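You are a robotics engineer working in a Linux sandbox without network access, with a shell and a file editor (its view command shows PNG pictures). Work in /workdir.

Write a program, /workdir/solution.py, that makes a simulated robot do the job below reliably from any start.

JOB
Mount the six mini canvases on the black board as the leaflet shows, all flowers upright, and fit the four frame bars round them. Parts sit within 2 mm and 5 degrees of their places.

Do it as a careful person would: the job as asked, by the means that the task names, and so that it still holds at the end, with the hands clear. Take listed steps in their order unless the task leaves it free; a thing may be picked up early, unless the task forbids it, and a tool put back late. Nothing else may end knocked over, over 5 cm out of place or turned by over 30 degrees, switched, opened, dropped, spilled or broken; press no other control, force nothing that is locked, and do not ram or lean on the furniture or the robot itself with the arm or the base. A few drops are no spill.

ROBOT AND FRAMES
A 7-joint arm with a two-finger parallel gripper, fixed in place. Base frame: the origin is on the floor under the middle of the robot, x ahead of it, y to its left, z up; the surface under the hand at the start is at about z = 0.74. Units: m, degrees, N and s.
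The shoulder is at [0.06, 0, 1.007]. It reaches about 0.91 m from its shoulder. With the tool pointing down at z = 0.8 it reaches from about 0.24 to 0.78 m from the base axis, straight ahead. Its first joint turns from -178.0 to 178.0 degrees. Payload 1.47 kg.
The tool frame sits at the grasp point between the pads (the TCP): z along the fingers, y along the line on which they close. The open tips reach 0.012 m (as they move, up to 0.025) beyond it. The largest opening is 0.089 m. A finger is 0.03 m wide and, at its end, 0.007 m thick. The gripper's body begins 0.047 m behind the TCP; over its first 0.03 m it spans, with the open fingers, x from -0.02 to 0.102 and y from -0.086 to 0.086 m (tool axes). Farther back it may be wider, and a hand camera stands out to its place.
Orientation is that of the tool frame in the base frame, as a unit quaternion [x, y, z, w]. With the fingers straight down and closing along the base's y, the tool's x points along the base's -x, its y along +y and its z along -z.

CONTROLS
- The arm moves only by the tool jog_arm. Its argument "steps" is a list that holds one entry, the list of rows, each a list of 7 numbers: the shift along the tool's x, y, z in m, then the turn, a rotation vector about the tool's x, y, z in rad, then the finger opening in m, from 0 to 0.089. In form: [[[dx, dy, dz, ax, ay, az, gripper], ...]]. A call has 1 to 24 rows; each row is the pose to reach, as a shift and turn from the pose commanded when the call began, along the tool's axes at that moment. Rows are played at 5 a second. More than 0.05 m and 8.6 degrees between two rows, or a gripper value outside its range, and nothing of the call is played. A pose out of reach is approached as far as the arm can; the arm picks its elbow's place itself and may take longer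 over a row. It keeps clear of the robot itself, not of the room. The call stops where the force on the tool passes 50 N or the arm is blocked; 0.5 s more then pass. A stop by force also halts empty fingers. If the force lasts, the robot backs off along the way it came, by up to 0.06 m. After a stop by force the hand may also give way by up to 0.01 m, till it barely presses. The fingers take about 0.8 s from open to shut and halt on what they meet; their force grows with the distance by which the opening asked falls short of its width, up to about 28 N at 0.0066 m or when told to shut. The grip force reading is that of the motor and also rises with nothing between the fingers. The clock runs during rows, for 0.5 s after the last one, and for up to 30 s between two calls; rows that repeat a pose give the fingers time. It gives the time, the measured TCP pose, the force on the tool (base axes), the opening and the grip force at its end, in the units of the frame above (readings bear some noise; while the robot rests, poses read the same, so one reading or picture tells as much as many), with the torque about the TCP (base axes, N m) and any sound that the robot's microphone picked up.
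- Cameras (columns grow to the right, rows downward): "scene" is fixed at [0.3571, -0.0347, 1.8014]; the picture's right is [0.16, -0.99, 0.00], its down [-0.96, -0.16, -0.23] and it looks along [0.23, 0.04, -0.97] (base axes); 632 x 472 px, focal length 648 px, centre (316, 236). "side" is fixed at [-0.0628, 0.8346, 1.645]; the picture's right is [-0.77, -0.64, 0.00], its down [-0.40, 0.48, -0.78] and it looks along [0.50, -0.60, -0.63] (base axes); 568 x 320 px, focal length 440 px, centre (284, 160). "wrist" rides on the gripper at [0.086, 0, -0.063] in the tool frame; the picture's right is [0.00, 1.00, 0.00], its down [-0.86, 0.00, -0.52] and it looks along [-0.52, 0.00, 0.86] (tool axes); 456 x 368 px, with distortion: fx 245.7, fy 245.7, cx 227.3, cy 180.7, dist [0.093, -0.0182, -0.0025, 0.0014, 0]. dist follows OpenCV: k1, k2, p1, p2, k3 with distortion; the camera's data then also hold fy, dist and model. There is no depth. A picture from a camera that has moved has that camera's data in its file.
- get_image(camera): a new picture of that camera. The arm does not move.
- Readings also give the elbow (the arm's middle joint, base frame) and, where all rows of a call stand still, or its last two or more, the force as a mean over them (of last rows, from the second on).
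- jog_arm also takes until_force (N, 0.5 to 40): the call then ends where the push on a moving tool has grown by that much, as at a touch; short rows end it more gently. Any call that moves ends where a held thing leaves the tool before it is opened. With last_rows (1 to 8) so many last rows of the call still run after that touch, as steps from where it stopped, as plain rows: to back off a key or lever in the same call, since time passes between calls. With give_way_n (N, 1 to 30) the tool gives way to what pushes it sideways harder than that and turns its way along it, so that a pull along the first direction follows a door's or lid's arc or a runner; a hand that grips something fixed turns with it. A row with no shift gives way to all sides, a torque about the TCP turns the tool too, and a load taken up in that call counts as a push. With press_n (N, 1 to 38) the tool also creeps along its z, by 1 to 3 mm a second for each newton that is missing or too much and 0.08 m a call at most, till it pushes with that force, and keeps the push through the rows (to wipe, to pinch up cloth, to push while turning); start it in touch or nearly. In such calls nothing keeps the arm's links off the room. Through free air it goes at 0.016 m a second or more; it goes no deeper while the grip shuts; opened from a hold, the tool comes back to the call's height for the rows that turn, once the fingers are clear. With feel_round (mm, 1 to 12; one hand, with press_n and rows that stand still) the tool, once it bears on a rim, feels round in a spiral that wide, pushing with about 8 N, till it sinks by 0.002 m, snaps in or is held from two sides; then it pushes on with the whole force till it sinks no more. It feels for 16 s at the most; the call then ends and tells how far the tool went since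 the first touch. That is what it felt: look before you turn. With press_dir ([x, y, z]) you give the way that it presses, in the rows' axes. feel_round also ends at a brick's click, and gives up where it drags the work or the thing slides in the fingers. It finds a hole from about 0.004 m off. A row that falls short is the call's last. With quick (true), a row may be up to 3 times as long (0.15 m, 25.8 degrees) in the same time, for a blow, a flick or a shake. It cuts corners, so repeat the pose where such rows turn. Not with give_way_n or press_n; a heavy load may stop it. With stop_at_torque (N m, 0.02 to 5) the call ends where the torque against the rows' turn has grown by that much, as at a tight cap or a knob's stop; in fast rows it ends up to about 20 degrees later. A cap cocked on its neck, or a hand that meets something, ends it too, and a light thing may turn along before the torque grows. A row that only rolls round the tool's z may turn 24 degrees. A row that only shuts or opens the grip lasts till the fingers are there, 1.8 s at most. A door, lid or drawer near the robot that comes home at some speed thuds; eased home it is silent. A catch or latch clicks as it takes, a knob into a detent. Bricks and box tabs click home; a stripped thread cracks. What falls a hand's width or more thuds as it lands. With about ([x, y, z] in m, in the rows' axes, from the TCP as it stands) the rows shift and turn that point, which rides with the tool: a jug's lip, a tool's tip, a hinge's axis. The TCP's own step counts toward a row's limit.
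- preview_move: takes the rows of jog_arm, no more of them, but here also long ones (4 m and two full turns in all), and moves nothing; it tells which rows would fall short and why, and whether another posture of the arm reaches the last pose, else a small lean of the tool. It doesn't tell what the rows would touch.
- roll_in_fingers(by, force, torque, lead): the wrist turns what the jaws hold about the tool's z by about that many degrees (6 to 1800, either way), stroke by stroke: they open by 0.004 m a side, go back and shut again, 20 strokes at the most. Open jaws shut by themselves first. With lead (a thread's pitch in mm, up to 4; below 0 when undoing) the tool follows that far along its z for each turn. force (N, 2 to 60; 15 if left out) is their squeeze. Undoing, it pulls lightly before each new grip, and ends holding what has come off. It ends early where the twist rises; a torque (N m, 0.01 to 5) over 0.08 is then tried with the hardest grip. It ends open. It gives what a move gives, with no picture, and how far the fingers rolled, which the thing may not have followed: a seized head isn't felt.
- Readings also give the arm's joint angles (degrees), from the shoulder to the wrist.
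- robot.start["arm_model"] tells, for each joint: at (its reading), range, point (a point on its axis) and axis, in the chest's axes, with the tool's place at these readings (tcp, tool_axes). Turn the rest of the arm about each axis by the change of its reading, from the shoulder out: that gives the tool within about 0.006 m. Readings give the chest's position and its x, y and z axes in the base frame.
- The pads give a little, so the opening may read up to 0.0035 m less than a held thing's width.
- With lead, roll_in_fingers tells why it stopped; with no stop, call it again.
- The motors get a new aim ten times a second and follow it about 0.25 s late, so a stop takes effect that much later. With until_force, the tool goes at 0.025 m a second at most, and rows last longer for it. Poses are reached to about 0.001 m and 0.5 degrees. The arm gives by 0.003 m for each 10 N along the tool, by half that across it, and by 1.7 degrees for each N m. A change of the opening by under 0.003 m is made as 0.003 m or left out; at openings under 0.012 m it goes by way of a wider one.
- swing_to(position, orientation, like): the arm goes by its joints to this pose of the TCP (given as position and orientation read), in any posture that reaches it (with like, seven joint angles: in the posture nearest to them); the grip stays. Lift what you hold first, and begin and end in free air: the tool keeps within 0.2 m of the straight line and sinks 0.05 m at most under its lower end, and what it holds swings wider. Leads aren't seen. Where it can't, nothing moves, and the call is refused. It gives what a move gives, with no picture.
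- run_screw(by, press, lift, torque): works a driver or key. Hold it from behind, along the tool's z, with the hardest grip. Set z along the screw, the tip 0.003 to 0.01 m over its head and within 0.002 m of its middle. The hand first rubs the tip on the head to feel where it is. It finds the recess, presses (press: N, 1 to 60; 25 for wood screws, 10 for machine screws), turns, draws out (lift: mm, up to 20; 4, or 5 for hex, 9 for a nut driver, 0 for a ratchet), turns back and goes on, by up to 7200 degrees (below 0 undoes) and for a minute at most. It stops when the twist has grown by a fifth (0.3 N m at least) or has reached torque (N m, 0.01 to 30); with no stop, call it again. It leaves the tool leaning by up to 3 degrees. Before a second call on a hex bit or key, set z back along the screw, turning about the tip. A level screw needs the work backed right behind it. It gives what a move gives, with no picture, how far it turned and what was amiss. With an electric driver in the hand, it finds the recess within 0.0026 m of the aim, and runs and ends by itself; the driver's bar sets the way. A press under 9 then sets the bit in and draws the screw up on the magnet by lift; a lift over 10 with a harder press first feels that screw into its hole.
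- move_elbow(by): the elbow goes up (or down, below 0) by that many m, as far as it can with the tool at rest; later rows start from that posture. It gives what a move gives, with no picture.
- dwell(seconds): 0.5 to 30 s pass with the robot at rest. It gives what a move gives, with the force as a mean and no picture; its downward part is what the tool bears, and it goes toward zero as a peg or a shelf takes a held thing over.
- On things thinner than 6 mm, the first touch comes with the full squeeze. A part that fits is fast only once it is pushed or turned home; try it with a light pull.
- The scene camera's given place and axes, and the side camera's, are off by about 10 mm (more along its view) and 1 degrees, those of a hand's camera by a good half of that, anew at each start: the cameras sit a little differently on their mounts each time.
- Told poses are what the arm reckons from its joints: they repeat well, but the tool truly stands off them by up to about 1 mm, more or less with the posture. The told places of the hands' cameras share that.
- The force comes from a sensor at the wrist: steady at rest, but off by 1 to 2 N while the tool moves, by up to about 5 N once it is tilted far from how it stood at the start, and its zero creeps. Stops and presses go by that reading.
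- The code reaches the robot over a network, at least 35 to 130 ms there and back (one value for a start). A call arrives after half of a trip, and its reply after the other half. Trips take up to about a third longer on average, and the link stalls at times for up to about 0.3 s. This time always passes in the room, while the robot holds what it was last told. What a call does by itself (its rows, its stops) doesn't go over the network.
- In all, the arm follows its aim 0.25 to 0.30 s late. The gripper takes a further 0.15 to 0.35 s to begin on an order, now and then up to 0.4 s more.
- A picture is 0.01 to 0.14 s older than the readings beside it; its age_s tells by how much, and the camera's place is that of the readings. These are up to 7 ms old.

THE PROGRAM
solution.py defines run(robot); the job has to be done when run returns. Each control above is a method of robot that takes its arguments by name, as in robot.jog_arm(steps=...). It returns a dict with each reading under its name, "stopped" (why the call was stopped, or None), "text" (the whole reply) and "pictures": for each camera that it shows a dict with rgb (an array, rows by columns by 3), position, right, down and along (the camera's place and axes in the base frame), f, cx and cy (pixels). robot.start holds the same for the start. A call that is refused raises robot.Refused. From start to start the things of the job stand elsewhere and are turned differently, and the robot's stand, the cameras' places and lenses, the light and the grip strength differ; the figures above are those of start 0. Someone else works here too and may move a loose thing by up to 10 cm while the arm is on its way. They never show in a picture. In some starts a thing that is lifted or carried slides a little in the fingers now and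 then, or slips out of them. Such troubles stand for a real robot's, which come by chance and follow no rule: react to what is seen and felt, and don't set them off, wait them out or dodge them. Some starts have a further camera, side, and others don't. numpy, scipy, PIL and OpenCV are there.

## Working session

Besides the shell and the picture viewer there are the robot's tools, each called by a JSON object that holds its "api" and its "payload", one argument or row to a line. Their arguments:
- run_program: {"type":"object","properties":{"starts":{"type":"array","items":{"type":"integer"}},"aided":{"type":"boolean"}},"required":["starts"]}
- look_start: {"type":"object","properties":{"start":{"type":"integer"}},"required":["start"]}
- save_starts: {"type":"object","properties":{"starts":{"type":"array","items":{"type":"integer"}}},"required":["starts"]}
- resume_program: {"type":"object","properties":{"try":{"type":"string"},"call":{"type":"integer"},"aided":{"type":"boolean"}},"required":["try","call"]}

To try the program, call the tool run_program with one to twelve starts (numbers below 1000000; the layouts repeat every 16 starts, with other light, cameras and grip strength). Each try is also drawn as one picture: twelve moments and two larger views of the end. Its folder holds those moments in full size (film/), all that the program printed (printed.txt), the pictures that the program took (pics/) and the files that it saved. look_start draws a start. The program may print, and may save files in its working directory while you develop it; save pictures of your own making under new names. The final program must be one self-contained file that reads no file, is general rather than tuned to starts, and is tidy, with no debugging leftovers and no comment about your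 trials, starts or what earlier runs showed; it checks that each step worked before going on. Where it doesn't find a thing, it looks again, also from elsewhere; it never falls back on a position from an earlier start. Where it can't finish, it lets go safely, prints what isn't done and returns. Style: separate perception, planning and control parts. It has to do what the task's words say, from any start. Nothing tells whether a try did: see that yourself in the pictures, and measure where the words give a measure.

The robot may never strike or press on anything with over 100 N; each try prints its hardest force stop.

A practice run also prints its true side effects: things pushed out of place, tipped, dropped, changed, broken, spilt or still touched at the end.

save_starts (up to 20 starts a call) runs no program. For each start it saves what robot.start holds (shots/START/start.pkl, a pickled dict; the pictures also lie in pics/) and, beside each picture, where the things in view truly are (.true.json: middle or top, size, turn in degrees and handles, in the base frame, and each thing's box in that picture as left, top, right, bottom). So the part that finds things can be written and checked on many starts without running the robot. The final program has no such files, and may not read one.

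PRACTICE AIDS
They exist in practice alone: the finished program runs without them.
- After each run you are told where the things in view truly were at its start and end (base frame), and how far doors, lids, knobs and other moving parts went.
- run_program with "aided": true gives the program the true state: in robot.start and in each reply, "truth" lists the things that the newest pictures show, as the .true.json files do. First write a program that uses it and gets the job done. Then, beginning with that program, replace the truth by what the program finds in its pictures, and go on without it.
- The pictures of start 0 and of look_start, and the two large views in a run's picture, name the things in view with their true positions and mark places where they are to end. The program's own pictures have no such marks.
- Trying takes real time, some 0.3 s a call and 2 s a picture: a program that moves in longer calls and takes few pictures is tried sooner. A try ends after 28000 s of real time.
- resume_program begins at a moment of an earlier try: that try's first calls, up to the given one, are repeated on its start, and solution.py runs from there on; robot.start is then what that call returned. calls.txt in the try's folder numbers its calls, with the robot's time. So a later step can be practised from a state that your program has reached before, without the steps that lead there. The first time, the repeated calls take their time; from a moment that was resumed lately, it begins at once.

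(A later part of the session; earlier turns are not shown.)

{"api": "run_program", "payload": {
  "starts": [6,4],
  "aided": true
}}

```text
start 6: the program crashed; ended at 614 s after 354 calls; force stops 0; side effects: none; picture: runs/016_start6/film.png
truly, at the start (base frame, m): backing board middle [0.678, -0.053, 0.753], turned -91.0 degrees; blue mini canvas middle [0.689, 0.21, 0.753], turned -171.0 degrees; teal mini canvas middle [0.555, 0.136, 0.753], turned 130.0 degrees; green mini canvas middle [0.712, 0.315, 0.753], turned -95.0 degrees; yellow mini canvas middle [0.583, 0.231, 0.753], turned 82.0 degrees; orange mini canvas middle [0.612, 0.32, 0.753], turned 85.0 degrees; pink mini canvas middle [0.762, 0.119, 0.751], turned 70.0 degrees; long frame bar middle [0.643, -0.254, 0.761], turned -173.0 degrees; short frame bar middle [0.675, -0.287, 0.761], turned -173.0 degrees; long frame bar middle [0.655, -0.353, 0.761], turned 7.0 degrees; short frame bar middle [0.661, -0.403, 0.761], turned 7.0 degrees; frame bar board middle [0.652, -0.328, 0.743], turned -83.0 degrees; red painting t-shirt middle [0.606, -0.578, 0.775], its own corners (two of the hem, then the upper outer ends) [[0.547, -0.603, 0.741], [0.597, -0.556, 0.741], [0.712, -0.589, 0.741], [0.631, -0.618, 0.741]], the middle of its top edge [0.622, -0.6, 0.817], 17% lying open
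truly, at the end (base frame, m): backing board middle [0.677, -0.053, 0.753], turned -91.0 degrees; blue mini canvas middle [0.722, 0.012, 0.765], turned -91.0 degrees; teal mini canvas middle [0.72, -0.053, 0.765], turned -91.0 degrees; green mini canvas middle [0.719, -0.119, 0.765], turned -91.0 degrees; yellow mini canvas middle [0.633, -0.118, 0.765], turned -91.0 degrees; orange mini canvas middle [0.634, -0.052, 0.765], turned -91.0 degrees; pink mini canvas middle [0.635, 0.014, 0.765], turned -91.0 degrees; long frame bar middle [0.45, 0.096, 0.751], turned 12.0 degrees; short frame bar middle [0.675, -0.288, 0.761], turned -172.0 degrees; long frame bar middle [0.655, -0.353, 0.761], turned 7.0 degrees; short frame bar middle [0.661, -0.403, 0.761], turned 7.0 degrees; yellow towel middle [0.635, 0.486, 0.762], its own corners [[0.579, 0.531, 0.741], [0.541, 0.446, 0.768], [0.567, 0.419, 0.741], [0.774, 0.424, 0.743]], 28% lying open; mini canvas board middle [0.658, 0.237, 0.743], turned -93.0 degrees
0 long tilt 0 at (583.2 317.0 753.4 y138.0 t90.0) | 1 long tilt 92 at (592.2 328.0 753.6 y-45.4 t90.0)
Traceback (most recent call last):
  File "solution.py", line 1907, in run
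    e=terr(part.pose,part.kind); t0=lean(part.pose)
           ^^^^^^^^^
AttributeError: 'NoneType' object has no attribute 'pose'

start 4: the program crashed; ended at 737 s after 453 calls; force stops 0; side effects: none; picture: runs/016_start4/film.png
truly, at the start (base frame, m): backing board middle [0.526, 0.022, 0.753], turned -1.0 degrees; blue mini canvas middle [0.655, 0.29, 0.753], turned -90.0 degrees; teal mini canvas middle [0.543, 0.197, 0.753], turned 114.0 degrees; green mini canvas middle [0.616, 0.384, 0.753], turned 112.0 degrees; yellow mini canvas middle [0.555, 0.29, 0.753], turned -90.0 degrees; orange mini canvas middle [0.463, 0.361, 0.747], turned -150.0 degrees; pink mini canvas middle [0.704, 0.2, 0.753], turned -9.0 degrees; long frame bar middle [0.605, -0.172, 0.761], turned 176.0 degrees; short frame bar middle [0.563, -0.224, 0.761], turned -1.0 degrees; long frame bar middle [0.599, -0.272, 0.761], turned -4.0 degrees; short frame bar middle [0.596, -0.322, 0.761], turned -4.0 degrees; mini canvas board middle [0.605, 0.29, 0.743], turned -90.0 degrees
truly, at the end (base frame, m): backing board middle [0.525, 0.022, 0.753], turned -1.0 degrees; blue mini canvas middle [0.46, 0.066, 0.765], turned -1.0 degrees; teal mini canvas middle [0.525, 0.065, 0.765], turned -1.0 degrees; green mini canvas middle [0.591, 0.064, 0.765], turned -1.0 degrees; yellow mini canvas middle [0.59, -0.023, 0.765], turned -1.0 degrees; orange mini canvas middle [0.524, -0.021, 0.765], turned -1.0 degrees; pink mini canvas middle [0.458, -0.02, 0.765], turned -1.0 degrees; long frame bar middle [0.351, -0.002, 0.748], turned -91.0 degrees; short frame bar middle [0.563, -0.224, 0.761], turned -1.0 degrees; long frame bar middle [0.599, -0.272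, 0.761], turned -4.0 degrees; short frame bar middle [0.596, -0.322, 0.761], turned -4.0 degrees; yellow towel middle [0.585, 0.536, 0.762], its own corners [[0.529, 0.581, 0.741], [0.491, 0.496, 0.768], [0.517, 0.469, 0.741], [0.724, 0.474, 0.743]], 28% lying open; mini canvas board middle [0.605, 0.292, 0.743], turned -90.0 degrees
Trying again: the blue canvas is no longer where it was.
0 long tilt 0 at (535.1 292.6 753.4 y180.0 t90.0) | 1 long tilt 91 at (529.8 245.0 760.6 y-36.0 t0.0)
2 long tilt 0 at (527.8 373.6 753.4 y132.0 t90.0) | T the arm fell short (stopped in row 22: the held thing left the tool)
Traceback (most recent call last):
  File "solution.py", line 1907, in run
    e=terr(part.pose,part.kind); t0=lean(part.pose)
           ^^^^^^^^^
AttributeError: 'NoneType' object has no attribute 'pose'
```

```bash
cd /workdir; wc -l src/*; cat dev/lg.sh; cat dev/x4.py; cat dev/hook.py
```

```text
  347 src/10_kit.py
  279 src/20_perception.py
  298 src/30_detection.py
  128 src/35_scene.py
  255 src/40_planning.py
   90 src/50_control.py
  416 src/60_job.py
 1813 total
#!/bin/bash
# lg.sh RUNPREFIX from to : compact log
grep -v -e "^align" -e "^free_hand" -e "TROUBLE align" -e "TROUBLE examine" /workdir/runs/$1*/log.txt | sed -e 's/stopped in row \([0-9]*\): the force on the tool changed.*pos \[/F r\1 [/' -e 's/stopped in row \([0-9]*\): the held thing left.*\(on\|one\) \[/LEFT r\1 [/' -e 's/  */ /g' | cut -c1-${W:-150} | awk -v a=${2:-0} -v b=${3:-99999} '{for(i=1;i<NF;i++) if($i=="pic") p=$(i+1)} p>=a && p<=b'
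def run(robot):
    job=Job(robot); job.prepare(); job.survey(); sc=job.scene; job.complete(COLOURS)
    for n in range(16):
        try:
            job.planner.variety=3.
            kind='short' if n//8 else 'long'
            part,P=job.inspect(kind) if n%8==0 or part is None else job.examine(part)
            e=terr(part.pose,part.kind); t0=lean(part.pose)
            if t0<45: lean_=globals()['lean']; lfh=job.look_for_holes; job.look_for_holes=lambda p:True; job.topple(part,P); job.look_for_holes=lfh
            else: job.topple(part,P)
            print(n,kind,'tilt %.0f'%t0,'at',ps(part.pose),end=' | ' if t0<45 else '\n')
        except Trouble as e: print('T',e); job.free_hand()
# ---- dev hooks
import pickle,time,traceback
np.set_printoptions(precision=2,suppress=True,linewidth=200)
DBG=dict(n=0,truth={},tag='',calls=0,job=None)
def _log(*a): open('log.txt','a').write(' '.join(str(x) for x in a)+'\n')
_read=Arm.read
def read(s,rep):
    _read(s,rep); s.last=rep; DBG['calls']+=1
    if rep.get('stopped'): _log('   stop',DBG['calls']-1,rep['stopped'][:90],s.tool[:3,3]*1000,s.force)
Arm.read=read
def look(s):
    rep=s.robot.get_image(camera='wrist'); shot=rep['pictures']['wrist']; DBG['n']+=1; DBG['calls']+=1
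    s.camera=s.camera or Camera(shot,s.tool); j=DBG['job']
    state=None if j is None else dict(board=j.scene.board,table=j.scene.table,leaflet=j.scene.leaflet,parts=[(p.kind,p.pose,None if p.seat is None else [x is p.seat for x in SEATS[p.kind]].index(True),p is j.held) for p in j.scene.parts],in_tool=j.in_tool)
    pickle.dump(dict(shot=shot,tool=s.tool,opening=s.opening,truth=rep.get('truth'),mount=s.camera.mount,balance=s.camera.balance,state=state,call=DBG['calls']-1,joints=s.joints),open(f'p{DBG["n"]:03d}_{DBG["tag"]}.pkl','wb'))
    if rep.get('truth'): DBG['truth']=rep['truth']
    return Picture(shot,s.camera,s.tool,s.opening)
Arm.look=look
def terr(T,name,sym=360):
    c=[t for t in DBG['truth'] if t['name'].startswith(name) and 'yaw' in t and 'board' not in t['name'][-5:] or t['name']=='backing board'==name]
    c=[t for t in c if 'yaw' in t and 'towel' not in t['name']]
    if not c: return ''
    t=min(c,key=lambda t:np.linalg.norm(T[:3,3]-t['centre']))
    return np.r_[(T[:3,3]-t['centre'])*1000,(heading(T)-t['yaw']+sym/2)%sym-sym/2,lean(T)-t['tilt']].round(1)
def ps(T): return 'None' if T is None else '(%.1f %.1f %.1f y%.1f t%.1f)'%(*T[:3,3]*1000,heading(T),lean(T))
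def wrapm(cls,name,after=None,tag=True):
    f=getattr(cls,name)
    def g(s,*a,**k):
        old=DBG['tag']; t0=time.process_time()
        if tag: DBG['tag']=name; _log(name,'call',DBG['calls']-1,'pic',DBG['n']+1,*[x.kind if isinstance(x,Part) else x for x in a if isinstance(x,(str,Part,float))])
        try: r=f(s,*a,**k)
        except Trouble as e:
            if tag: _log('  TROUBLE',name,e)
            raise
        finally: DBG['tag']=old
        if after: after(s,r,*a,**k)
        return r
    setattr(cls,name,g)
def sp(p): return f'{p.kind}{ps(p.pose)} s{p.support:.2f} {terr(p.pose,p.kind)}'
_init=Job.__init__
def init(s,robot): _init(s,robot); DBG['job']=s
Job.__init__=init
wrapm(Job,'calibrate',lambda s,r,*a:_log('  ->',r,ps(s.scene.board),terr(s.scene.board,'backing board',180) if r else '',s.arm.camera.mount[:3,3]*1000,'leaflet',ps(s.scene.leaflet)))
wrapm(Job,'survey',lambda s,r,*a:_log('  ->',ps(s.scene.board),'leaflet',ps(s.scene.leaflet),*['\n    '+sp(p) for p in s.scene.loose()]))
wrapm(Job,'inspect',lambda s,r,*a:_log('  ->',sp(r[0])))
wrapm(Job,'pick',lambda s,r,p,g,*a:_log('  ->',sp(p),'open %.1f w %.1f pitch %.0f cost %.1f'%(g.opening*1e3,s.arm.opening*1e3,180-lean(s.arm.tool),g.cost),'j',s.arm.joints.round()))
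for n in ('examine','insert','find_board_again','check_board','free_hand','set_down','align'): wrapm(Job,n)
for n in ('pull_board','look_for_holes','park','topple'):
    if hasattr(Job,n): wrapm(Job,n)
_rel=Job.release
def rel(s,*a):
    if DBG['tag']=='insert':
        s.note_load(); d=min((untwist(invert(s.scene.board@x)@s.held.pose) for x in SEATS[s.held.kind]),key=lambda d:np.linalg.norm(d[:3])); _log('   at release',d[:3]*1e3,'F',s.arm.force)
    _rel(s,*a)
Job.release=rel
_sw=Arm.swing
def sw(s,*a): _log('swing from',s.joints.round()); _sw(s,*a)
Arm.swing=sw
_fh=find_held
def find_held(part,pic):
    r=_fh(part,pic); d=untwist(invert(part.pose)@r.pose); _log('   held sup %.2f'%r.support,d[:3]*1e3,np.degrees(d[3:]),terr(r.pose,part.kind)); return r
_tr=track
def track(shape,start,pictures,sigma,solids,steps):
    r=_tr(shape,start,pictures,sigma,solids,steps)
    if sigma is ON_TABLE: d=untwist(invert(DBG['job'].scene.board)@r.pose); _log('   board sup %.2f'%r.support,d[:3]*1e3,np.degrees(d[3:]))
    return r
_ih=is_home
def is_home(p,place):
    r=_ih(p,place); d=untwist(invert(place)@p.pose); DBG['home']=(d[:3]*1e3).round(1),np.degrees(d[3:]).round(1),terr(p.pose,p.kind); return r
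def aft(s,r,p,*a): _log('   confirm',p.kind,r,*DBG.pop('home',()))
wrapm(Scene,'confirm',aft,False)
_hd=hole_darkness
def hole_darkness(b,P,s):
    r=_hd(b,P,s)
    if DBG['tag']=='look_for_holes': _log('   holes',[x and round(float(x),2) for x in r],terr(b.pose,b.kind))
    return r
_run=run
def run(robot):
    t0=time.process_time()
    try: _run(robot)
    except Exception: _log(traceback.format_exc()); raise
    print('pics',DBG['n'],'cpu %.0f'%(time.process_time()-t0))
```

```bash
cd /workdir; cat src/60_job.py
```

```text
# ======================================================================================
# The job
# ======================================================================================

FACING_OUT = (0, -10, 0, 110, 0, 30, 0)
SURVEY_RADII = USUAL, NEAR, FAR = 0.69, 0.48, 0.82
SURVEY_DISTANCE = 0.33
SURVEY_BEARINGS = (-33, -22, -11, 0, 11, 22, 33)
CALIBRATION_VIEWS = ((0, 36), (-80, 24), (-60, -8), (0, -10), (60, -8), (80, 24))
NUDGES = ((0, 0), (0, 0), (0, 1.2), (0, -1.2), (1.2, 0), (-1.2, 0))
MITRE_ROOM = 0.004
MOST_ATTEMPTS = 12


class Job:
    def __init__(self, robot):
        self.arm = Arm(robot)
        self.scene = Scene()
        chest = pose(np.array(robot.start['chest axes']).T, robot.start['chest position'])
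        self.planner = Planner(carry(chest, robot.start['arm_model']['point'][1]), self.scene)
        self.held = self.in_tool = self.taken_from = None
        self.overview = []

    # Moving and looking

    def travel(self, goal, opening=None):
        """Takes the hand and its load to a pose in free air."""
        arm = self.arm
        self.keep_posture()
        load = self.held and Load(self.held.shape, self.in_tool)
        way = self.planner.route(arm.tool, arm.joints[6], goal, arm.opening if opening is None else opening, load)
        try:
            arm.move(*way, goal, opening=opening)
        finally:
            self.note_load()

    def note_load(self):
        if self.held:
            self.held.pose = self.arm.tool @ self.in_tool

    def take_views(self, target, distance, asides=((0, 0, 0),), **options):
        pictures = []
        for aside in asides:
            view = self.planner.view(np.array(target), distance, self.arm.camera.mount, aside, **options)
            if view is not None:
                self.travel(view, None if self.held else WIDE_OPEN)
                pictures.append(self.arm.look())
        return pictures

    def take_pair(self, part, direction):
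        """Two close views of a part, apart along a direction; the nearer one first."""
        aside = 0.07 * direction * (1 if direction @ (self.arm.tool - part.pose)[:3, 3] > 0 else -1)
        return self.take_views(part.pose[:3, 3], 0.24 if is_bar(part.kind) else 0.19, [aside, -aside])

    def take_overview(self, radius):
        bearings = sorted(SURVEY_BEARINGS, reverse=bearing(self.arm.tool[:3, 3]) > 0)
        pictures = [picture for angle in bearings for picture in self.take_views(
            carry(turn('z', angle), (radius, 0, self.scene.table)), SURVEY_DISTANCE)]
        self.overview = (self.overview + pictures)[-2 * len(bearings):]
        return pictures

    def lookout(self):
        return shift(0.5, 0, self.scene.table + 0.27) @ down(0, 38)

    def keep_posture(self):
        """Swings the empty hand back to the lookout if the arm's joints have wandered towards their limits."""
        arm = self.arm
        if not self.held and (np.abs(arm.joints[[0, 2, 4]]).max() > 100 or arm.joints[5] < 0):
            arm.follow([shift(z=max(self.scene.table + 0.16 - arm.tool[2, 3], 0.0)) @ arm.tool])
            arm.follow(self.planner.route(arm.tool, arm.joints[6], self.lookout(), arm.opening))
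            arm.swing(self.lookout(), FACING_OUT)

    def prepare(self):
        """Turns the hand's camera outwards, finds the leaflet and the board, and calibrates the camera."""
        arm, scene = self.arm, self.scene
        arm.swing(self.lookout(), FACING_OUT)
        pictures = [arm.look()]
        scene.place_leaflet(find_leaflet(pictures, scene.table))
        for attempt in range(5):
            board = find_board(pictures, BARE_BOARD, scene.table, FREE).pose
            if board is not None and self.calibrate(board):
                return
            pictures = self.take_overview(SURVEY_RADII[attempt % 2])
        raise Trouble('the board was not found')

    def calibrate(self, board):
        scene, camera = self.scene, self.arm.camera
        pictures, sightings = [], []
        for yaw, pitch in CALIBRATION_VIEWS:
            for picture in self.take_views(board[:3, 3], 0.24, yaw=yaw, pitch=pitch):
                seen = find_board([picture], BARE_BOARD, scene.table, FREE, like=heading(board)).pose
                if seen is not None:
                    board = seen
                    pictures.append(picture)
                    sightings.append(invert(picture.eye) @ seen)
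        if len(pictures) < 4:
            return False
        mount, board, agrees = calibrate(pictures, sightings)
        if agrees:
            camera.mount, camera.mount_doubt = mount, 0.003
            scene.board = board @ turn('z', 180 * (board[0, 1] < 0))
            scene.table = board[2, 3] - SLAB[2]
        return agrees

    def survey(self, radius=USUAL):
        """Looks over the whole work place."""
        scene = self.scene
        pictures = self.take_overview(radius)
        scene.locate_board(pictures)
        scene.update(pictures)
        scene.place_leaflet(find_leaflet(pictures, scene.table))

    def find_board_again(self):
        """Looks at the board from above, and from farther off if it isn't where it was."""
        middle = self.scene.board[:3, 3]
        for distance, aside in ((0.28, (0, 0, 0)), (0.36, (0, 0.08, 0)), (0.36, (-0.08, -0.08, 0))):
            pictures = self.take_views(middle, distance, [aside])
            self.note_load()
            if pictures and self.scene.locate_board(pictures):
                return pictures
        raise Trouble('the board is not to be seen')

    def inspect(self, kind):
        """Finds a loose part of a kind and measures it from close by; gives it and the pictures."""
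        scene = self.scene
        for attempt in range(6):
            if not scene.loose(kind):
                self.survey(SURVEY_RADII[attempt % 3])
            doubtful = [bar for bar in scene.loose() if is_bar(kind) and is_bar(bar.kind)]
            if scene.loose(kind):
                part = min(scene.loose(kind), key=self.planner.urgency)
            elif doubtful:
                part = doubtful[attempt % len(doubtful)]
            else:
                continue
            part, pictures = self.examine(part)
            if part and part.kind == kind:
                return part, pictures
        raise Trouble(f'the {part_name(kind)} was not found')

    def examine(self, part):
        """Looks at a part from two sides, or four if in doubt; gives what lies there now, and the pictures."""
        aim, pictures = level(part.pose), []
        for axis in (1, 0):
            pictures += self.take_pair(part, aim[:3, axis])
            if not pictures:
                raise Trouble(f'the {part_name(part.kind)} is out of reach')
            self.scene.update(pictures, part)
            near = [other for other in self.scene.loose() if apart(other.pose, aim)[0] < 0.03
                    and (other.kind == part.kind or is_bar(other.kind) and is_bar(part.kind))]
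            if not near:
                return None, pictures
            part = min(near, key=lambda other: apart(other.pose, aim)[0])
            if part.support >= SURE and len(pictures) > 1:
                break
        return part, pictures

    # Handling

    def pick(self, part, grasp, pictures):
        self.close_on(part, grasp, pictures)
        self.held, self.in_tool, self.taken_from = part, invert(self.arm.tool) @ part.pose, part.pose
        self.arm.move(shift(z=0.02) @ self.arm.tool, pace=0.01)

    def close_on(self, part, grasp, pictures):
        """Checks from just above that the part is still there, feels its way down and grips it."""
        arm = self.arm
        self.travel(part.raised(HOVER) @ part.pose @ grasp.hold, grasp.opening)
        picture = arm.look()
        solids = self.scene.things(without=part)[0]
        found = fit(part.shape, part.pose, pictures + [picture], RESTING, solids)
        if rate(part.shape, found.pose, [picture], solids).support < 0.5 or apart(found.pose, part.pose)[0] > 0.004:
            raise Trouble(f'the {part_name(part.kind)} is no longer where it was')
        part.pose = found.pose
        target = part.pose @ grasp.hold
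        arm.move(part.raised(0.026) @ target)
        arm.settle(part.raised(0.026) @ target, 0.0005, 0.3)
        if arm.feel(target, 4):
            arm.bear_down(2)
            if apart(arm.tool, target)[0] > 0.004:
                raise Trouble(f'something is in the way of the fingers at the {part_name(part.kind)}')
        else:
            arm.settle(target, 0.0005, 0.3)
        arm.grip(grasp.width - 0.01 if grasp.width > 0.025 else 0.0)
        if abs(arm.opening - grasp.width) > 0.004:
            raise Trouble(f'the fingers did not close on the {part_name(part.kind)}')

    def check_load(self):
        """Measures how the part sits in the fingers; gives the picture."""
        part, picture = self.held, self.arm.look()
        self.note_load()
        found = find_held(part, picture)
        if found.support < 0.5 or not self.arm.holds():
            raise Trouble(f'the {part_name(part.kind)} is not in the fingers as it should be')
        part.pose = found.pose
        if not is_bar(part.kind):
            part.pose = right_way_round(part, [picture], NO_SOLIDS)
        self.in_tool = invert(picture.tool) @ part.pose
        return picture

    def release(self, play=0.0025):
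        """Opens the fingers a little and takes them straight up."""
        self.note_load()
        self.arm.grip(self.arm.opening + 2 * play)
        self.held = None
        self.arm.move(shift(z=0.025) @ self.arm.tool, pace=0.008)

    def seating_pose(self, seat):
        return self.scene.board @ seat @ invert(self.in_tool)

    def hovering_pose(self, seat, height):
        """The tool's pose with its load over a seat; a bar stands off outwards, clear of its neighbours' mitres."""
        return shift(z=height) @ self.seating_pose(seat @ shift(y=MITRE_ROOM * is_bar(self.held.kind)))

    def align(self, seat, height):
        """Brings the held part over its seat, by pictures that show both."""
        arm = self.arm
        for _ in range(5):
            if not self.planner.can_seat(self.seating_pose(seat), arm.opening, self.held):
                raise Trouble(f'the {part_name(self.held.kind)} cannot be put in its place as it is held')
            hover = self.hovering_pose(seat, height)
            if not is_near(arm.tool, hover, 0.035, 25):
                self.travel(self.hovering_pose(seat, max(height, 0.04)))
            else:
                arm.move(hover, hover, pace=0.01)
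            if not self.scene.track_board([self.check_load()]):
                self.find_board_again()
            elif is_near(arm.tool, self.hovering_pose(seat, height), 0.003, 2.0):
                return
        raise Trouble(f'the {part_name(self.held.kind)} did not come to rest over its place')

    def insert(self, seat):
        """Lowers the held part onto its block or dowels; where it meets their top, it tries close by."""
        arm, part = self.arm, self.held
        self.align(seat, 0.04)
        for nudge in NUDGES:
            self.align(seat, 0.014)
            goal = shift(*self.scene.board[:3, :2] @ nudge / 1000) @ self.seating_pose(seat)
            arm.move(shift(z=0.013) @ goal, pace=0.002)
            arm.settle(shift(z=0.013) @ goal)
            arm.feel(shift(z=-0.002) @ goal, 5, pace=0.002)
            arm.bear_down(4)
            if arm.tool[2, 3] < goal[2, 3] + 0.003 and arm.holds():
                break
            arm.move(shift(z=goal[2, 3] + 0.014 - arm.tool[2, 3]) @ arm.tool, pace=0.005)
        else:
            raise Trouble(f'the {part_name(part.kind)} does not go home')
        self.release()
        arm.move(shift(z=0.035) @ arm.tool, shift(z=0.035) @ arm.tool, opening=WIDE_OPEN)
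        pictures = [arm.look()]
        part.pose = self.scene.board @ seat
        if not (self.scene.track_board(pictures) and self.scene.confirm(part, pictures)):
            raise Trouble(f'the {part_name(part.kind)} does not seem to sit in its place')

    def set_down(self, place):
        goal = place @ invert(self.in_tool)
        self.travel(shift(z=0.03) @ goal)
        self.let_down(0.05)

    def let_down(self, depth):
        """Lowers the load until it rests on something, and lets go."""
        if self.arm.feel(shift(z=-depth) @ self.arm.tool, 3):
            self.arm.bear_down(2)
        self.release(0.004)

    def free_hand(self):
        """Puts down whatever the hand holds and takes the hand up, clear of the work."""
        arm = self.arm
        arm.grip(arm.asked)
        self.note_load()
        with contextlib.suppress(Trouble):
            if self.held and arm.holds():
                arm.move(shift(z=0.02) @ arm.tool, pace=0.01)
                self.set_down(self.planner.free_place(self.held, self.overview, invert(self.in_tool), self.taken_from))
        with contextlib.suppress(Trouble):
            if self.held and arm.holds():
                self.let_down(arm.tool[2, 3] - self.scene.table)
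        if self.held:
            self.held.pose = shift(z=self.scene.table + 0.015 - self.held.pose[2, 3]) @ self.held.pose
            self.held = None
        if arm.holds():
            arm.grip(arm.opening + 0.005)
        arm.follow([shift(z=max(self.scene.table + 0.11 - arm.tool[2, 3], 0.0)) @ arm.tool], pace=0.02)

    # The steps

    def mount(self, kind):
        """Takes one step towards having a part of a kind in its place."""
        scene = self.scene
        part, pictures = self.inspect(kind)
        if scene.is_on_board(part) and scene.track_board(pictures) and scene.confirm(part, pictures):
            return
        if not part.is_upright:
            self.topple(part, pictures)
            return
        seats = scene.free_seats(kind)
        grasp, index = self.planner.transfer(part, [scene.board @ seat for seat in seats])
        if grasp is None:
            self.make_room(part, pictures, [scene.board @ seat for seat in seats])
        else:
            self.pick(part, grasp, pictures)
            self.insert(seats[index])

    def make_room(self, part, pictures, places=()):
        """Removes what keeps a part from being taken to one of the places."""
        scene, planner = self.scene, self.planner
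        if places and not any(planner.is_within_reach(part.kind, place) for place in places):
            self.pull_board()
            return
        blockers = min((planner.in_the_way(part, place, 0.015) for place in places), key=len, default=[])
        neighbours = sorted((other for other in scene.loose() if other is not part and other.distance(part) < 0.02),
                            key=part.distance)
        self.take_overview(NEAR)
        for other in blockers + [part] + neighbours:
            if other in scene.parts and planner.transfer(other, planner.free_places(other, self.overview))[0]:
                other, pictures = self.examine(other)
                if other:
                    self.park(other, pictures)
                return
        raise Trouble(f'the {part_name(part.kind)} cannot be taken as it lies')

    def park(self, part, pictures):
        places = self.planner.free_places(part, self.overview)
        grasp, index = self.planner.transfer(part, places)
        if grasp is None:
            raise Trouble(f'the {part_name(part.kind)} cannot be moved aside')
        self.pick(part, grasp, pictures)
        self.set_down(places[index])

    def pull_board(self):
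        """Slides the board a little nearer, holding it by a mounted canvas."""
        scene, arm = self.scene, self.arm
        pictures = self.find_board_again()
        slide = self.planner.board_pull()
        handles = [part for part in scene.fitted() if slide is not None and not is_bar(part.kind)]
        for part in sorted(handles, key=lambda canvas: apart(canvas.pose, scene.board)[0]):
            grasp, _ = self.planner.transfer(part, [part.pose])
            if grasp:
                self.close_on(part, grasp, pictures)
                arm.move(slide @ arm.tool, slide @ arm.tool, pace=0.003)
                self.release()
                scene.move_board(slide @ scene.board)
                self.find_board_again()
                return
        raise Trouble('a place on the board is out of reach')

    def look_for_holes(self, bar):
        """Looks at one side of a lying bar, to tell which side has the dowel holes."""
        yaw = wrap(2 * (bearing(bar.pose[:3, 2]) - bearing(bar.pose[:3, 3]))) / 2
        pictures = self.take_views(bar.pose[:3, 3], 0.2, yaw=yaw, pitch=-15)
        solids = self.scene.things(without=bar)[0]
        bar.pose = right_way_round(bar, pictures, solids)
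        return any(darkness is not None for darkness in hole_darkness(bar, pictures, solids))

    def topple(self, part, pictures):
        """Tips a bar over by a quarter turn: it is leant on one edge, past its balance, and let go."""
        scene, arm = self.scene, self.arm
        edges = find_mat_edges(self.take_overview(USUAL - 0.07), scene.table)
        plan = (lean(part.pose) > 135 or self.look_for_holes(part)) and self.planner.topple(part, edges)
        if not plan:
            self.make_room(part, pictures)
            return
        grasp, leaning, fallen = plan
        self.pick(part, grasp, pictures)
        goal = leaning @ invert(self.in_tool)
        self.travel(shift(z=0.02) @ goal)
        arm.settle(shift(z=0.01) @ goal, 0.0005, 0.3)
        arm.feel(shift(z=-0.004) @ goal, 3, pace=0.002)
        arm.bear_down(2.5)
        arm.grip(arm.opening + 0.004)
        self.held, part.pose = None, fallen
        arm.move(arm.tool @ shift(z=-0.03), pace=0.003)
        arm.move(shift(z=0.04) @ arm.tool, pace=0.01)

    def check_board(self):
        """Measures every part on the board once more; says whether all of them sit in their places."""
        scene = self.scene
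        self.find_board_again()
        pictures = self.take_views(scene.board[:3, 3], 0.26, [(0, 0.07, 0), (-0.07, 0, 0), (0, -0.07, 0)])
        return scene.track_board(pictures) and all([
            scene.confirm(part, pictures) or scene.confirm(part, self.take_pair(part, part.pose[:3, 1]))
            for part in scene.fitted()])

    def complete(self, kinds):
        """Mounts these kinds of parts in their order, until a last look shows all of them in their places."""
        attempts = collections.Counter()
        while True:
            kind = next((kind for kind in kinds if self.scene.free_seats(kind)), None)
            stage = (kind, len(self.scene.fitted()))
            if attempts[stage] == MOST_ATTEMPTS:
                raise Trouble('the attempts are used up')
            self.planner.variety = 1.5 * attempts[stage]
            attempts[stage] += 1
            try:
                if kind is not None:
                    self.mount(kind)
                elif self.check_board():
                    return
            except Trouble as trouble:
                print(f'Trying again: {trouble}.')
                self.free_hand()


def run(robot):
    job = Job(robot)
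    try:
        job.prepare()
        job.survey()
        job.complete(COLOURS)
        job.complete(KINDS)
        print('Done: the six canvases and the four frame bars sit in their places.')
    except Trouble as trouble:
        missing = [part_name(kind) for kind in KINDS for _ in job.scene.free_seats(kind)]
        print(f'Stopped: {trouble}. Not done: {", ".join(missing) or "the last check"}.')
        with contextlib.suppress(Trouble):
            job.free_hand()
```

```bash
cd /workdir; cat src/40_planning.py src/50_control.py
```

```text
# ======================================================================================
# Planning
# ======================================================================================

WRIST_LENGTH, WRIST_OFFSET, ARM_LENGTH = 0.247, 0.076, 0.649
MOST_WINDING = 172.0
CARRY_HEIGHT = 0.065
HOVER = 0.045
PITCHES = (0, 8, -8, 16, -16, 24, -24, 32)

Grasp = collections.namedtuple('Grasp', 'hold width opening cost')  # hold: the tool's pose in the part's frame
Load = collections.namedtuple('Load', 'shape in_tool')


def winding(tool):
    """About how far the arm's last joint is turned from its middle."""
    return wrap(bearing(tool[:3, 3]) - heading(tool))


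def grasp_options(part):
    """Ways to take a part from above. A bar is best held where the camera sees one of its ends."""
    rest, size = part.rest()
    depth = min(0.014, 0.006 + 0.3 * size[2])
    for yaw in (0, 90, 180, 270):
        length, width = size[1::-1] if yaw % 180 else size[:2]
        if width > 0.075:
            continue
        choices = [(0.0, 0), (0.012, 2), (-0.012, 2)]
        if is_bar(part.kind):
            choices = [(length / 2 - 0.085, 0), (0.045, 1), (0.06, 3), (0.0, 4), (-0.03, 6), (-0.06, 7)]
        for (offset, cost), pitch in itertools.product(choices, PITCHES):
            tips = size[2] / 2 - depth + PAD_WIDTH / 2 * abs(np.sin(np.radians(pitch)))
            hold = rest @ turn('z', yaw) @ shift(offset, 0, tips) @ down(0, pitch) @ shift(z=-tip_reach(width))
            yield Grasp(hold, width, None, cost + (pitch / 11) ** 2 + 2 * (width > 0.06))


def tipping_grasps(part, sense):
    """Ways to take a bar near an end for a roll about its length.

    One that lies flat is taken across its diagonal, with the hand leaning against the sense of the roll.
    """
    rest, (_, width, height) = part.rest()
    slant, low = (15, 0.0025) if width > height else (0, height - 0.010)
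    across = carry(turn('x', -slant), (0, width, height - low))[1]
    for offset, yaw in itertools.product((0.065, -0.065), (0, 180)):
        tips = shift(offset, sense * width / 2, low - height / 2) @ turn('x', -sense * slant)
        yield Grasp(rest @ tips @ shift(y=-sense * across / 2) @ down(yaw) @ shift(z=-tip_reach(across)), across, None, 0)


class Planner:
    """Chooses views, grasps and routes that are in reach and clear of what the scene holds."""

    def __init__(self, shoulder, scene):
        self.shoulder, self.scene = np.array(shoulder), scene
        self.variety, self.dice = 0.0, np.random.default_rng(0)

    def reach_left(self, tool):
        wrist = tool[:3, 3] - WRIST_LENGTH * tool[:3, 2] - self.shoulder
        along = wrist @ tool[:3, 2]
        across = np.linalg.norm(wrist - along * tool[:3, 2])
        folded = np.linalg.norm(wrist[:2]) - 0.19
        return min(ARM_LENGTH - np.hypot(along, across - WRIST_OFFSET), folded)

    def effort(self, tool):
        """How awkward a working pose is for the arm; infinite where it can't be had."""
        left = min(self.reach_left(tool), self.reach_left(shift(z=HOVER) @ tool))
        if left < 0.004 or abs(winding(tool)) > MOST_WINDING:
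            return np.inf
        return 3 * ramp(left, 0.03, 0.0) + (winding(tool) / 130) ** 4

    def clearance(self, tool, opening, things):
        """The hand's distance from the table, the leaflet and the things, given as planes and points."""
        points, planes = hand_solids(round(opening * 1000))
        points = carry(tool, points)
        solids, wire = things
        near = wire[np.linalg.norm(wire - tool[:3, 3], axis=1) < 0.07]
        low = points[points[:, 2] < wire[:, 2].max(initial=0.0) + 0.02]
        return min(points[:, 2].min() - self.scene.table + 0.003, self.leaflet_distance(points) - 0.008,
                   distance_outside(low, solids).min(initial=1.0),
                   distance_outside(near, carry_planes(tool, planes)).min(initial=1.0))

    def leaflet_distance(self, points):
        if self.scene.leaflet is None:
            return 1.0
        return distance_outside(points, leaflet_prism(self.scene.leaflet).planes[None]).min()

    def is_open_air(self, tool, opening, load=None):
        points = carry(tool, hand_solids(round(opening * 1000))[0])
        if load:
            points = np.vstack([points, carry(tool @ load.in_tool, load.shape.wire)])
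        return self.reach_left(tool) > 0.002 and self.leaflet_distance(points) > 0.008

    def view(self, target, distance, mount, aside=(0, 0, 0), yaw=0.0, pitch=None):
        """A tool pose from which the camera, moved aside by so much, looks at the target; or None."""
        radius = np.linalg.norm(target[:2])
        pitch = np.interp(radius, (0.35, 0.6, 0.85), (-4, 14, 32)) if pitch is None else pitch
        for more, farther in itertools.product((0, 8, -8, 16, -16, -24), (0, 0.04)):
            turned = down(bearing(target) + yaw, pitch + more)
            sight = np.array([0.0, -0.08, 1.0]) * (distance + farther)
            tool = shift(*(target + aside - carry(turned @ mount, sight))) @ turned
            if self.reach_left(tool) > 0.015 and self.is_open_air(tool, WIDE_OPEN):
                return tool
        return None

    def with_opening(self, grasp, part, things):
        """The grasp with the widest opening that lets the fingers down round the part; or None."""
        tool = part.pose @ grasp.hold
        for play, cost in ((0.008, 0), (0.005, 1), (0.003, 4), (0.002, 8)):
            opening = min(grasp.width + 2 * play, WIDE_OPEN)
            gap = min(self.clearance(part.raised(lift) @ tool, width, things)
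                      for lift, width in ((0, opening), (0, grasp.width), (0.012, opening), (HOVER, opening)))
            if gap > min(play / 2, 0.0025):
                return grasp._replace(opening=opening, cost=grasp.cost + cost)
        return None

    def transfer(self, part, goals, grasps=None):
        """The best grasp for taking a part to one of the goals, and that goal's index; or two Nones."""
        things = self.scene.things(part)
        vacant = [index for index, goal in enumerate(goals) if self.is_vacant(part, goal)]
        options = []
        for grasp in grasps or grasp_options(part):
            cost = grasp.cost + self.effort(part.pose @ grasp.hold) + self.variety * self.dice.random()
            options += [(cost + self.effort(goals[index] @ grasp.hold), index, grasp) for index in vacant]
        best = (np.inf, None, None)
        for cost, index, grasp in sorted(options, key=lambda option: option[0]):
            if cost >= best[0]:
                break
            if self.can_release(goals[index] @ grasp.hold, grasp.width, things):
                opened = self.with_opening(grasp, part, things)
                if opened and cost + opened.cost - grasp.cost < best[0]:
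                    best = (cost + opened.cost - grasp.cost, opened, index)
        return best[1:]

    def urgency(self, part):
        """Sorts first what lies on top of other things, then what stands upright, then what is near."""
        return part.wire[:, 2].mean() - part.rest()[1][2] / 2 < self.scene.table + 0.012, not part.is_upright, \
            np.linalg.norm(part.pose[:2, 3])

    def in_the_way(self, part, place, margin=0.002):
        """The loose parts that keep a part from being lowered to a place."""
        ghosts = [Part(part.kind, shift(z=lift) @ place) for lift in (0, 0.012, 0.024, 0.036)]
        return [other for other in self.scene.loose() if other is not part
                and any(ghost.distance(other) < margin for ghost in ghosts)]

    def is_vacant(self, part, place):
        return not self.in_the_way(part, place)

    def is_within_reach(self, kind, place):
        """Whether a part that stands upright can be set down at a place, by reach and by the leaflet."""
        return any(self.effort(place @ grasp.hold) + grasp.cost < 8
                   and self.is_open_air(place @ grasp.hold, grasp.width) for grasp in grasp_options(Part(kind, place)))

    def board_pull(self):
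        """The shortest slide of the board towards the robot that brings its free seats within reach."""
        scene = self.scene
        for distance, aside in itertools.product((0.015, 0.03, 0.045, 0.07), (0, -25, 25)):
            slide = shift(*carry(turn('z', bearing(scene.board[:3, 3]) + aside), (-distance, 0, 0)))
            board = shift(z=0.004) @ slide @ scene.board
            beyond = invert(shift(*slide[:3, 3] * 0.008 / distance)) @ slide @ scene.board
            places = [(kind, beyond @ seat) for kind in KINDS for seat in scene.free_seats(kind)]
            if (distance_outside(carry(board, SLAB_SHAPE.wire), scene.loose_solids()).min() > 0.003
                    and all(self.is_within_reach(*place) for place in places)):
                return slide
        return None

    def topple(self, part, edges):
        """How to tip a bar on to its next side: the grasp, its pose past the balance, and the one it falls to.

        The gripped end hangs over the edge of a mat, which leaves the lower finger room above the table.
        """
        rest, (_, width, height) = part.rest()
        senses = [sense for sense in (1, -1) if sense * rest[2, 1] > -0.5]
        options = []
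        for edge, yaw, sense in itertools.product(edges, (0, 180), senses):
            pivot = edge @ shift(0.028) @ turn('z', yaw)
            leaning, fallen = (pivot @ turn('x', sense * roll) @ shift(0, sense * width / 2, height / 2) @ invert(rest)
                               for roll in (70 if width > height else 42, 90))
            for grasp in tipping_grasps(part, sense):
                if (invert(edge) @ leaning @ grasp.hold)[0, 3] < 0:
                    cost = self.effort(part.pose @ grasp.hold) + self.effort(leaning @ grasp.hold)
                    cost += 10 * np.linalg.norm(carry(leaning @ grasp.hold, (0, 0, -0.25))[:2])
                    options.append((cost + self.variety * self.dice.random(), grasp, leaning, fallen))
        things = self.scene.things(part)
        for cost, grasp, leaning, fallen in sorted(options, key=lambda option: option[0]):
            if (cost < np.inf and not self.in_the_way(part, leaning, 0.03)
                    and distance_outside(carry(leaning, part.shape.wire), things[0]).min() > 0.025
                    and self.can_release(leaning @ grasp.hold @ shift(z=-0.03), grasp.width, things)):
                opened = self.transfer(part, [leaning], [grasp])[0]
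                if opened:
                    return opened, leaning, fallen
        return None

    def can_release(self, tool, width, things):
        return all(self.clearance(shift(z=lift) @ tool, width + 0.004, things) > 0.0005 for lift in (0, 0.012, HOVER))

    def can_seat(self, tool, width, part):
        return (self.reach_left(tool) > 0.001 and abs(winding(tool)) < MOST_WINDING + 3
                and self.clearance(tool, width, self.scene.things(without=part)) > -0.001)

    def free_places(self, part, pictures):
        """Places on the bare table, within easy reach, where a part can rest as it does now."""
        rest, size = part.rest()
        solids = self.scene.things(without=part)[0]
        room = lattice(np.linspace(-1, 1, 15), np.linspace(-1, 1, 7), [0]) * (size / 2 + (0.025, 0.03, 0))
        places = []
        for radius, angle in itertools.product((0.40, 0.46, 0.35, 0.52), (0, -12, 12, -24, 24, -36, 36)):
            for yaw in (90, -90, 0, 180):
                foot = turn('z', angle) @ shift(radius, 0, self.scene.table) @ turn('z', yaw)
                points = carry(foot, room)
                if (points[:, 0].min() > 0.26 and distance_outside(points + [0, 0, 0.01], solids).min() > 0.004
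                        and paint_share(pictures, points, PAINTS['table'], least_seen=0.97) > 0.9):
                    places.append(foot @ shift(z=size[2] / 2) @ invert(rest))
        return places

    def free_place(self, part, pictures, hold, otherwise):
        """The free place that is easiest to reach with the part as it is held."""
        return min(self.free_places(part, pictures), default=otherwise,
                   key=lambda place: self.effort(place @ hold) + 2 * apart(place, part.pose)[0])

    def travel_height(self, tool, opening, load):
        """The height of the TCP at which the hand and its load pass over everything on the table."""
        points = carry(tool, hand_solids(round(opening * 1000))[0])
        if load:
            points = np.vstack([points, carry(tool @ load.in_tool, load.shape.wire)])
        return tool[2, 3] - points[:, 2].min() + self.scene.table + CARRY_HEIGHT

    def route(self, start, last_joint, goal, opening, load=None):
        """Waypoints up, across and down to the goal; the hand turns midway, drawn in as far as needed."""
        ends = [shift(z=max(self.travel_height(end, opening, load) - end[2, 3], 0.0)) @ end for end in (start, goal)]
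        places = np.array([(bearing(end[:3, 3]), np.linalg.norm(end[:2, 3]), end[2, 3]) for end in ends])
        wound = last_joint + wrap(winding(start) - last_joint), winding(goal)
        if abs(wound[1] - wound[0]) > 330 and abs(wound[0] + wrap(wound[1] - wound[0])) < 185:
            wound = wound[0], wound[0] + wrap(wound[1] - wound[0])
        tilts = [turn('z', -heading(end)) @ pose(end[:3, :3]) for end in ends]
        turning = abs(wound[1] - wound[0])
        count = int(max(apart(*ends)[0] / 0.04, turning / 7, apart(*tilts)[1] / 7)) + 1
        best = (np.inf, None)
        for radius, rise in itertools.product((1.0, 0.62, 0.54, 0.46), (0.0, 0.05)):
            way = []
            steps = count + 8 * (radius < 1 or rise > 0)
            for share in np.linspace(0, 1, steps + 1):
                azimuth, out, height = places[0] + share * (places[1] - places[0])
                midway = ramp(min(share, 1 - share), 0.0, 0.25)
                turned = ramp(share, 0.15, 0.85)
                place = turn('z', azimuth) @ shift(out - midway * max(out - radius, 0.0), 0, height + midway * rise)
                tilt = tilts[0] @ twist(turned * untwist(invert(tilts[0]) @ tilts[1]))
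                way.append(place @ turn('z', -np.interp(turned, (0, 1), wound)) @ tilt)
            blocked = sum(not self.is_open_air(tool, opening, load) for tool in way)
            if blocked < best[0]:
                best = (blocked, way)
            if not blocked:
                break
        return best[1] + [goal]


# ======================================================================================
# Control
# ======================================================================================

class Trouble(Exception):
    """A step that didn't work out."""


class Arm:
    """Moves the tool to poses in the base frame, and takes wrist pictures."""

    MOST_ROWS = 24

    def __init__(self, robot):
        self.robot = robot
        self.camera = None
        self.asked = WIDE_OPEN
        self.read(robot.start)

    def read(self, reply):
        self.tool = pose(Rotation.from_quat(reply['orientation']).as_matrix(), reply['position'])
        self.opening = reply['gripper_width']
        self.joints = np.array(reply['joint angles'])
        self.force = np.array(reply['force'])
        self.stopped = reply.get('stopped')

    def call(self, control, **arguments):
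        try:
            return control(**arguments)
        except self.robot.Refused as refusal:
            raise Trouble(f'the robot refused a call ({refusal})') from refusal

    def play(self, places, opening=None, **options):
        """One call through the given poses."""
        self.asked = self.asked if opening is None else float(np.clip(opening, 0.0, WIDE_OPEN))
        rows = [[*map(float, untwist(invert(self.tool) @ place)), self.asked] for place in places]
        self.read(self.call(self.robot.jog_arm, steps=[rows], **options))

    def follow(self, waypoints, opening=None, pace=0.04, **options):
        """Goes along straight lines through the waypoints; says whether it got there without a stop."""
        waypoints = list(waypoints)
        while waypoints:
            places = [place for start, end in zip([self.tool] + waypoints, waypoints)
                      for place in between(start, end, pace, 7.5)]
            count = 1
            while count < min(len(places), self.MOST_ROWS) and apart(self.tool, places[count])[1] < 150:
                count += 1
            self.play(places[:count], opening, **options)
            if self.stopped or not is_near(self.tool, places[count - 1], 0.006, 4):
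                return False
            waypoints = places[count:]
        return True

    def move(self, *waypoints, **options):
        if not self.follow(waypoints, **options):
            raise Trouble(f'the arm fell short ({(self.stopped or "out of reach").split(";")[0]})')

    def settle(self, target, distance=0.00025, angle=0.15):
        """Corrects small errors until the readings show the target."""
        for _ in range(4):
            if is_near(self.tool, target, distance, angle):
                break
            self.move(target, target)

    def feel(self, target, force, pace=0.003, **options):
        """Goes slowly towards the target; says whether it touched something on the way."""
        self.follow([target], pace=pace, until_force=force, **options)
        return bool(self.stopped)

    def bear_down(self, force):
        """Creeps straight down until the tool pushes with that force."""
        self.play([self.tool] * 6, press_n=force, press_dir=[*map(float, -self.tool[2, :3])])

    def grip(self, opening):
        self.play([self.tool] * 2, opening)

    def holds(self):
        return self.opening > self.asked + 0.004

    def swing(self, target, posture):
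        quaternion = Rotation.from_matrix(target[:3, :3]).as_quat()
        self.read(self.call(self.robot.swing_to, position=[*map(float, target[:3, 3])],
                            orientation=[*map(float, quaternion)], like=[*map(float, posture)]))

    def look(self):
        shot = self.call(self.robot.get_image, camera='wrist')['pictures']['wrist']
        self.camera = self.camera or Camera(shot, self.tool)
        return Picture(shot, self.camera, self.tool, self.opening)
```

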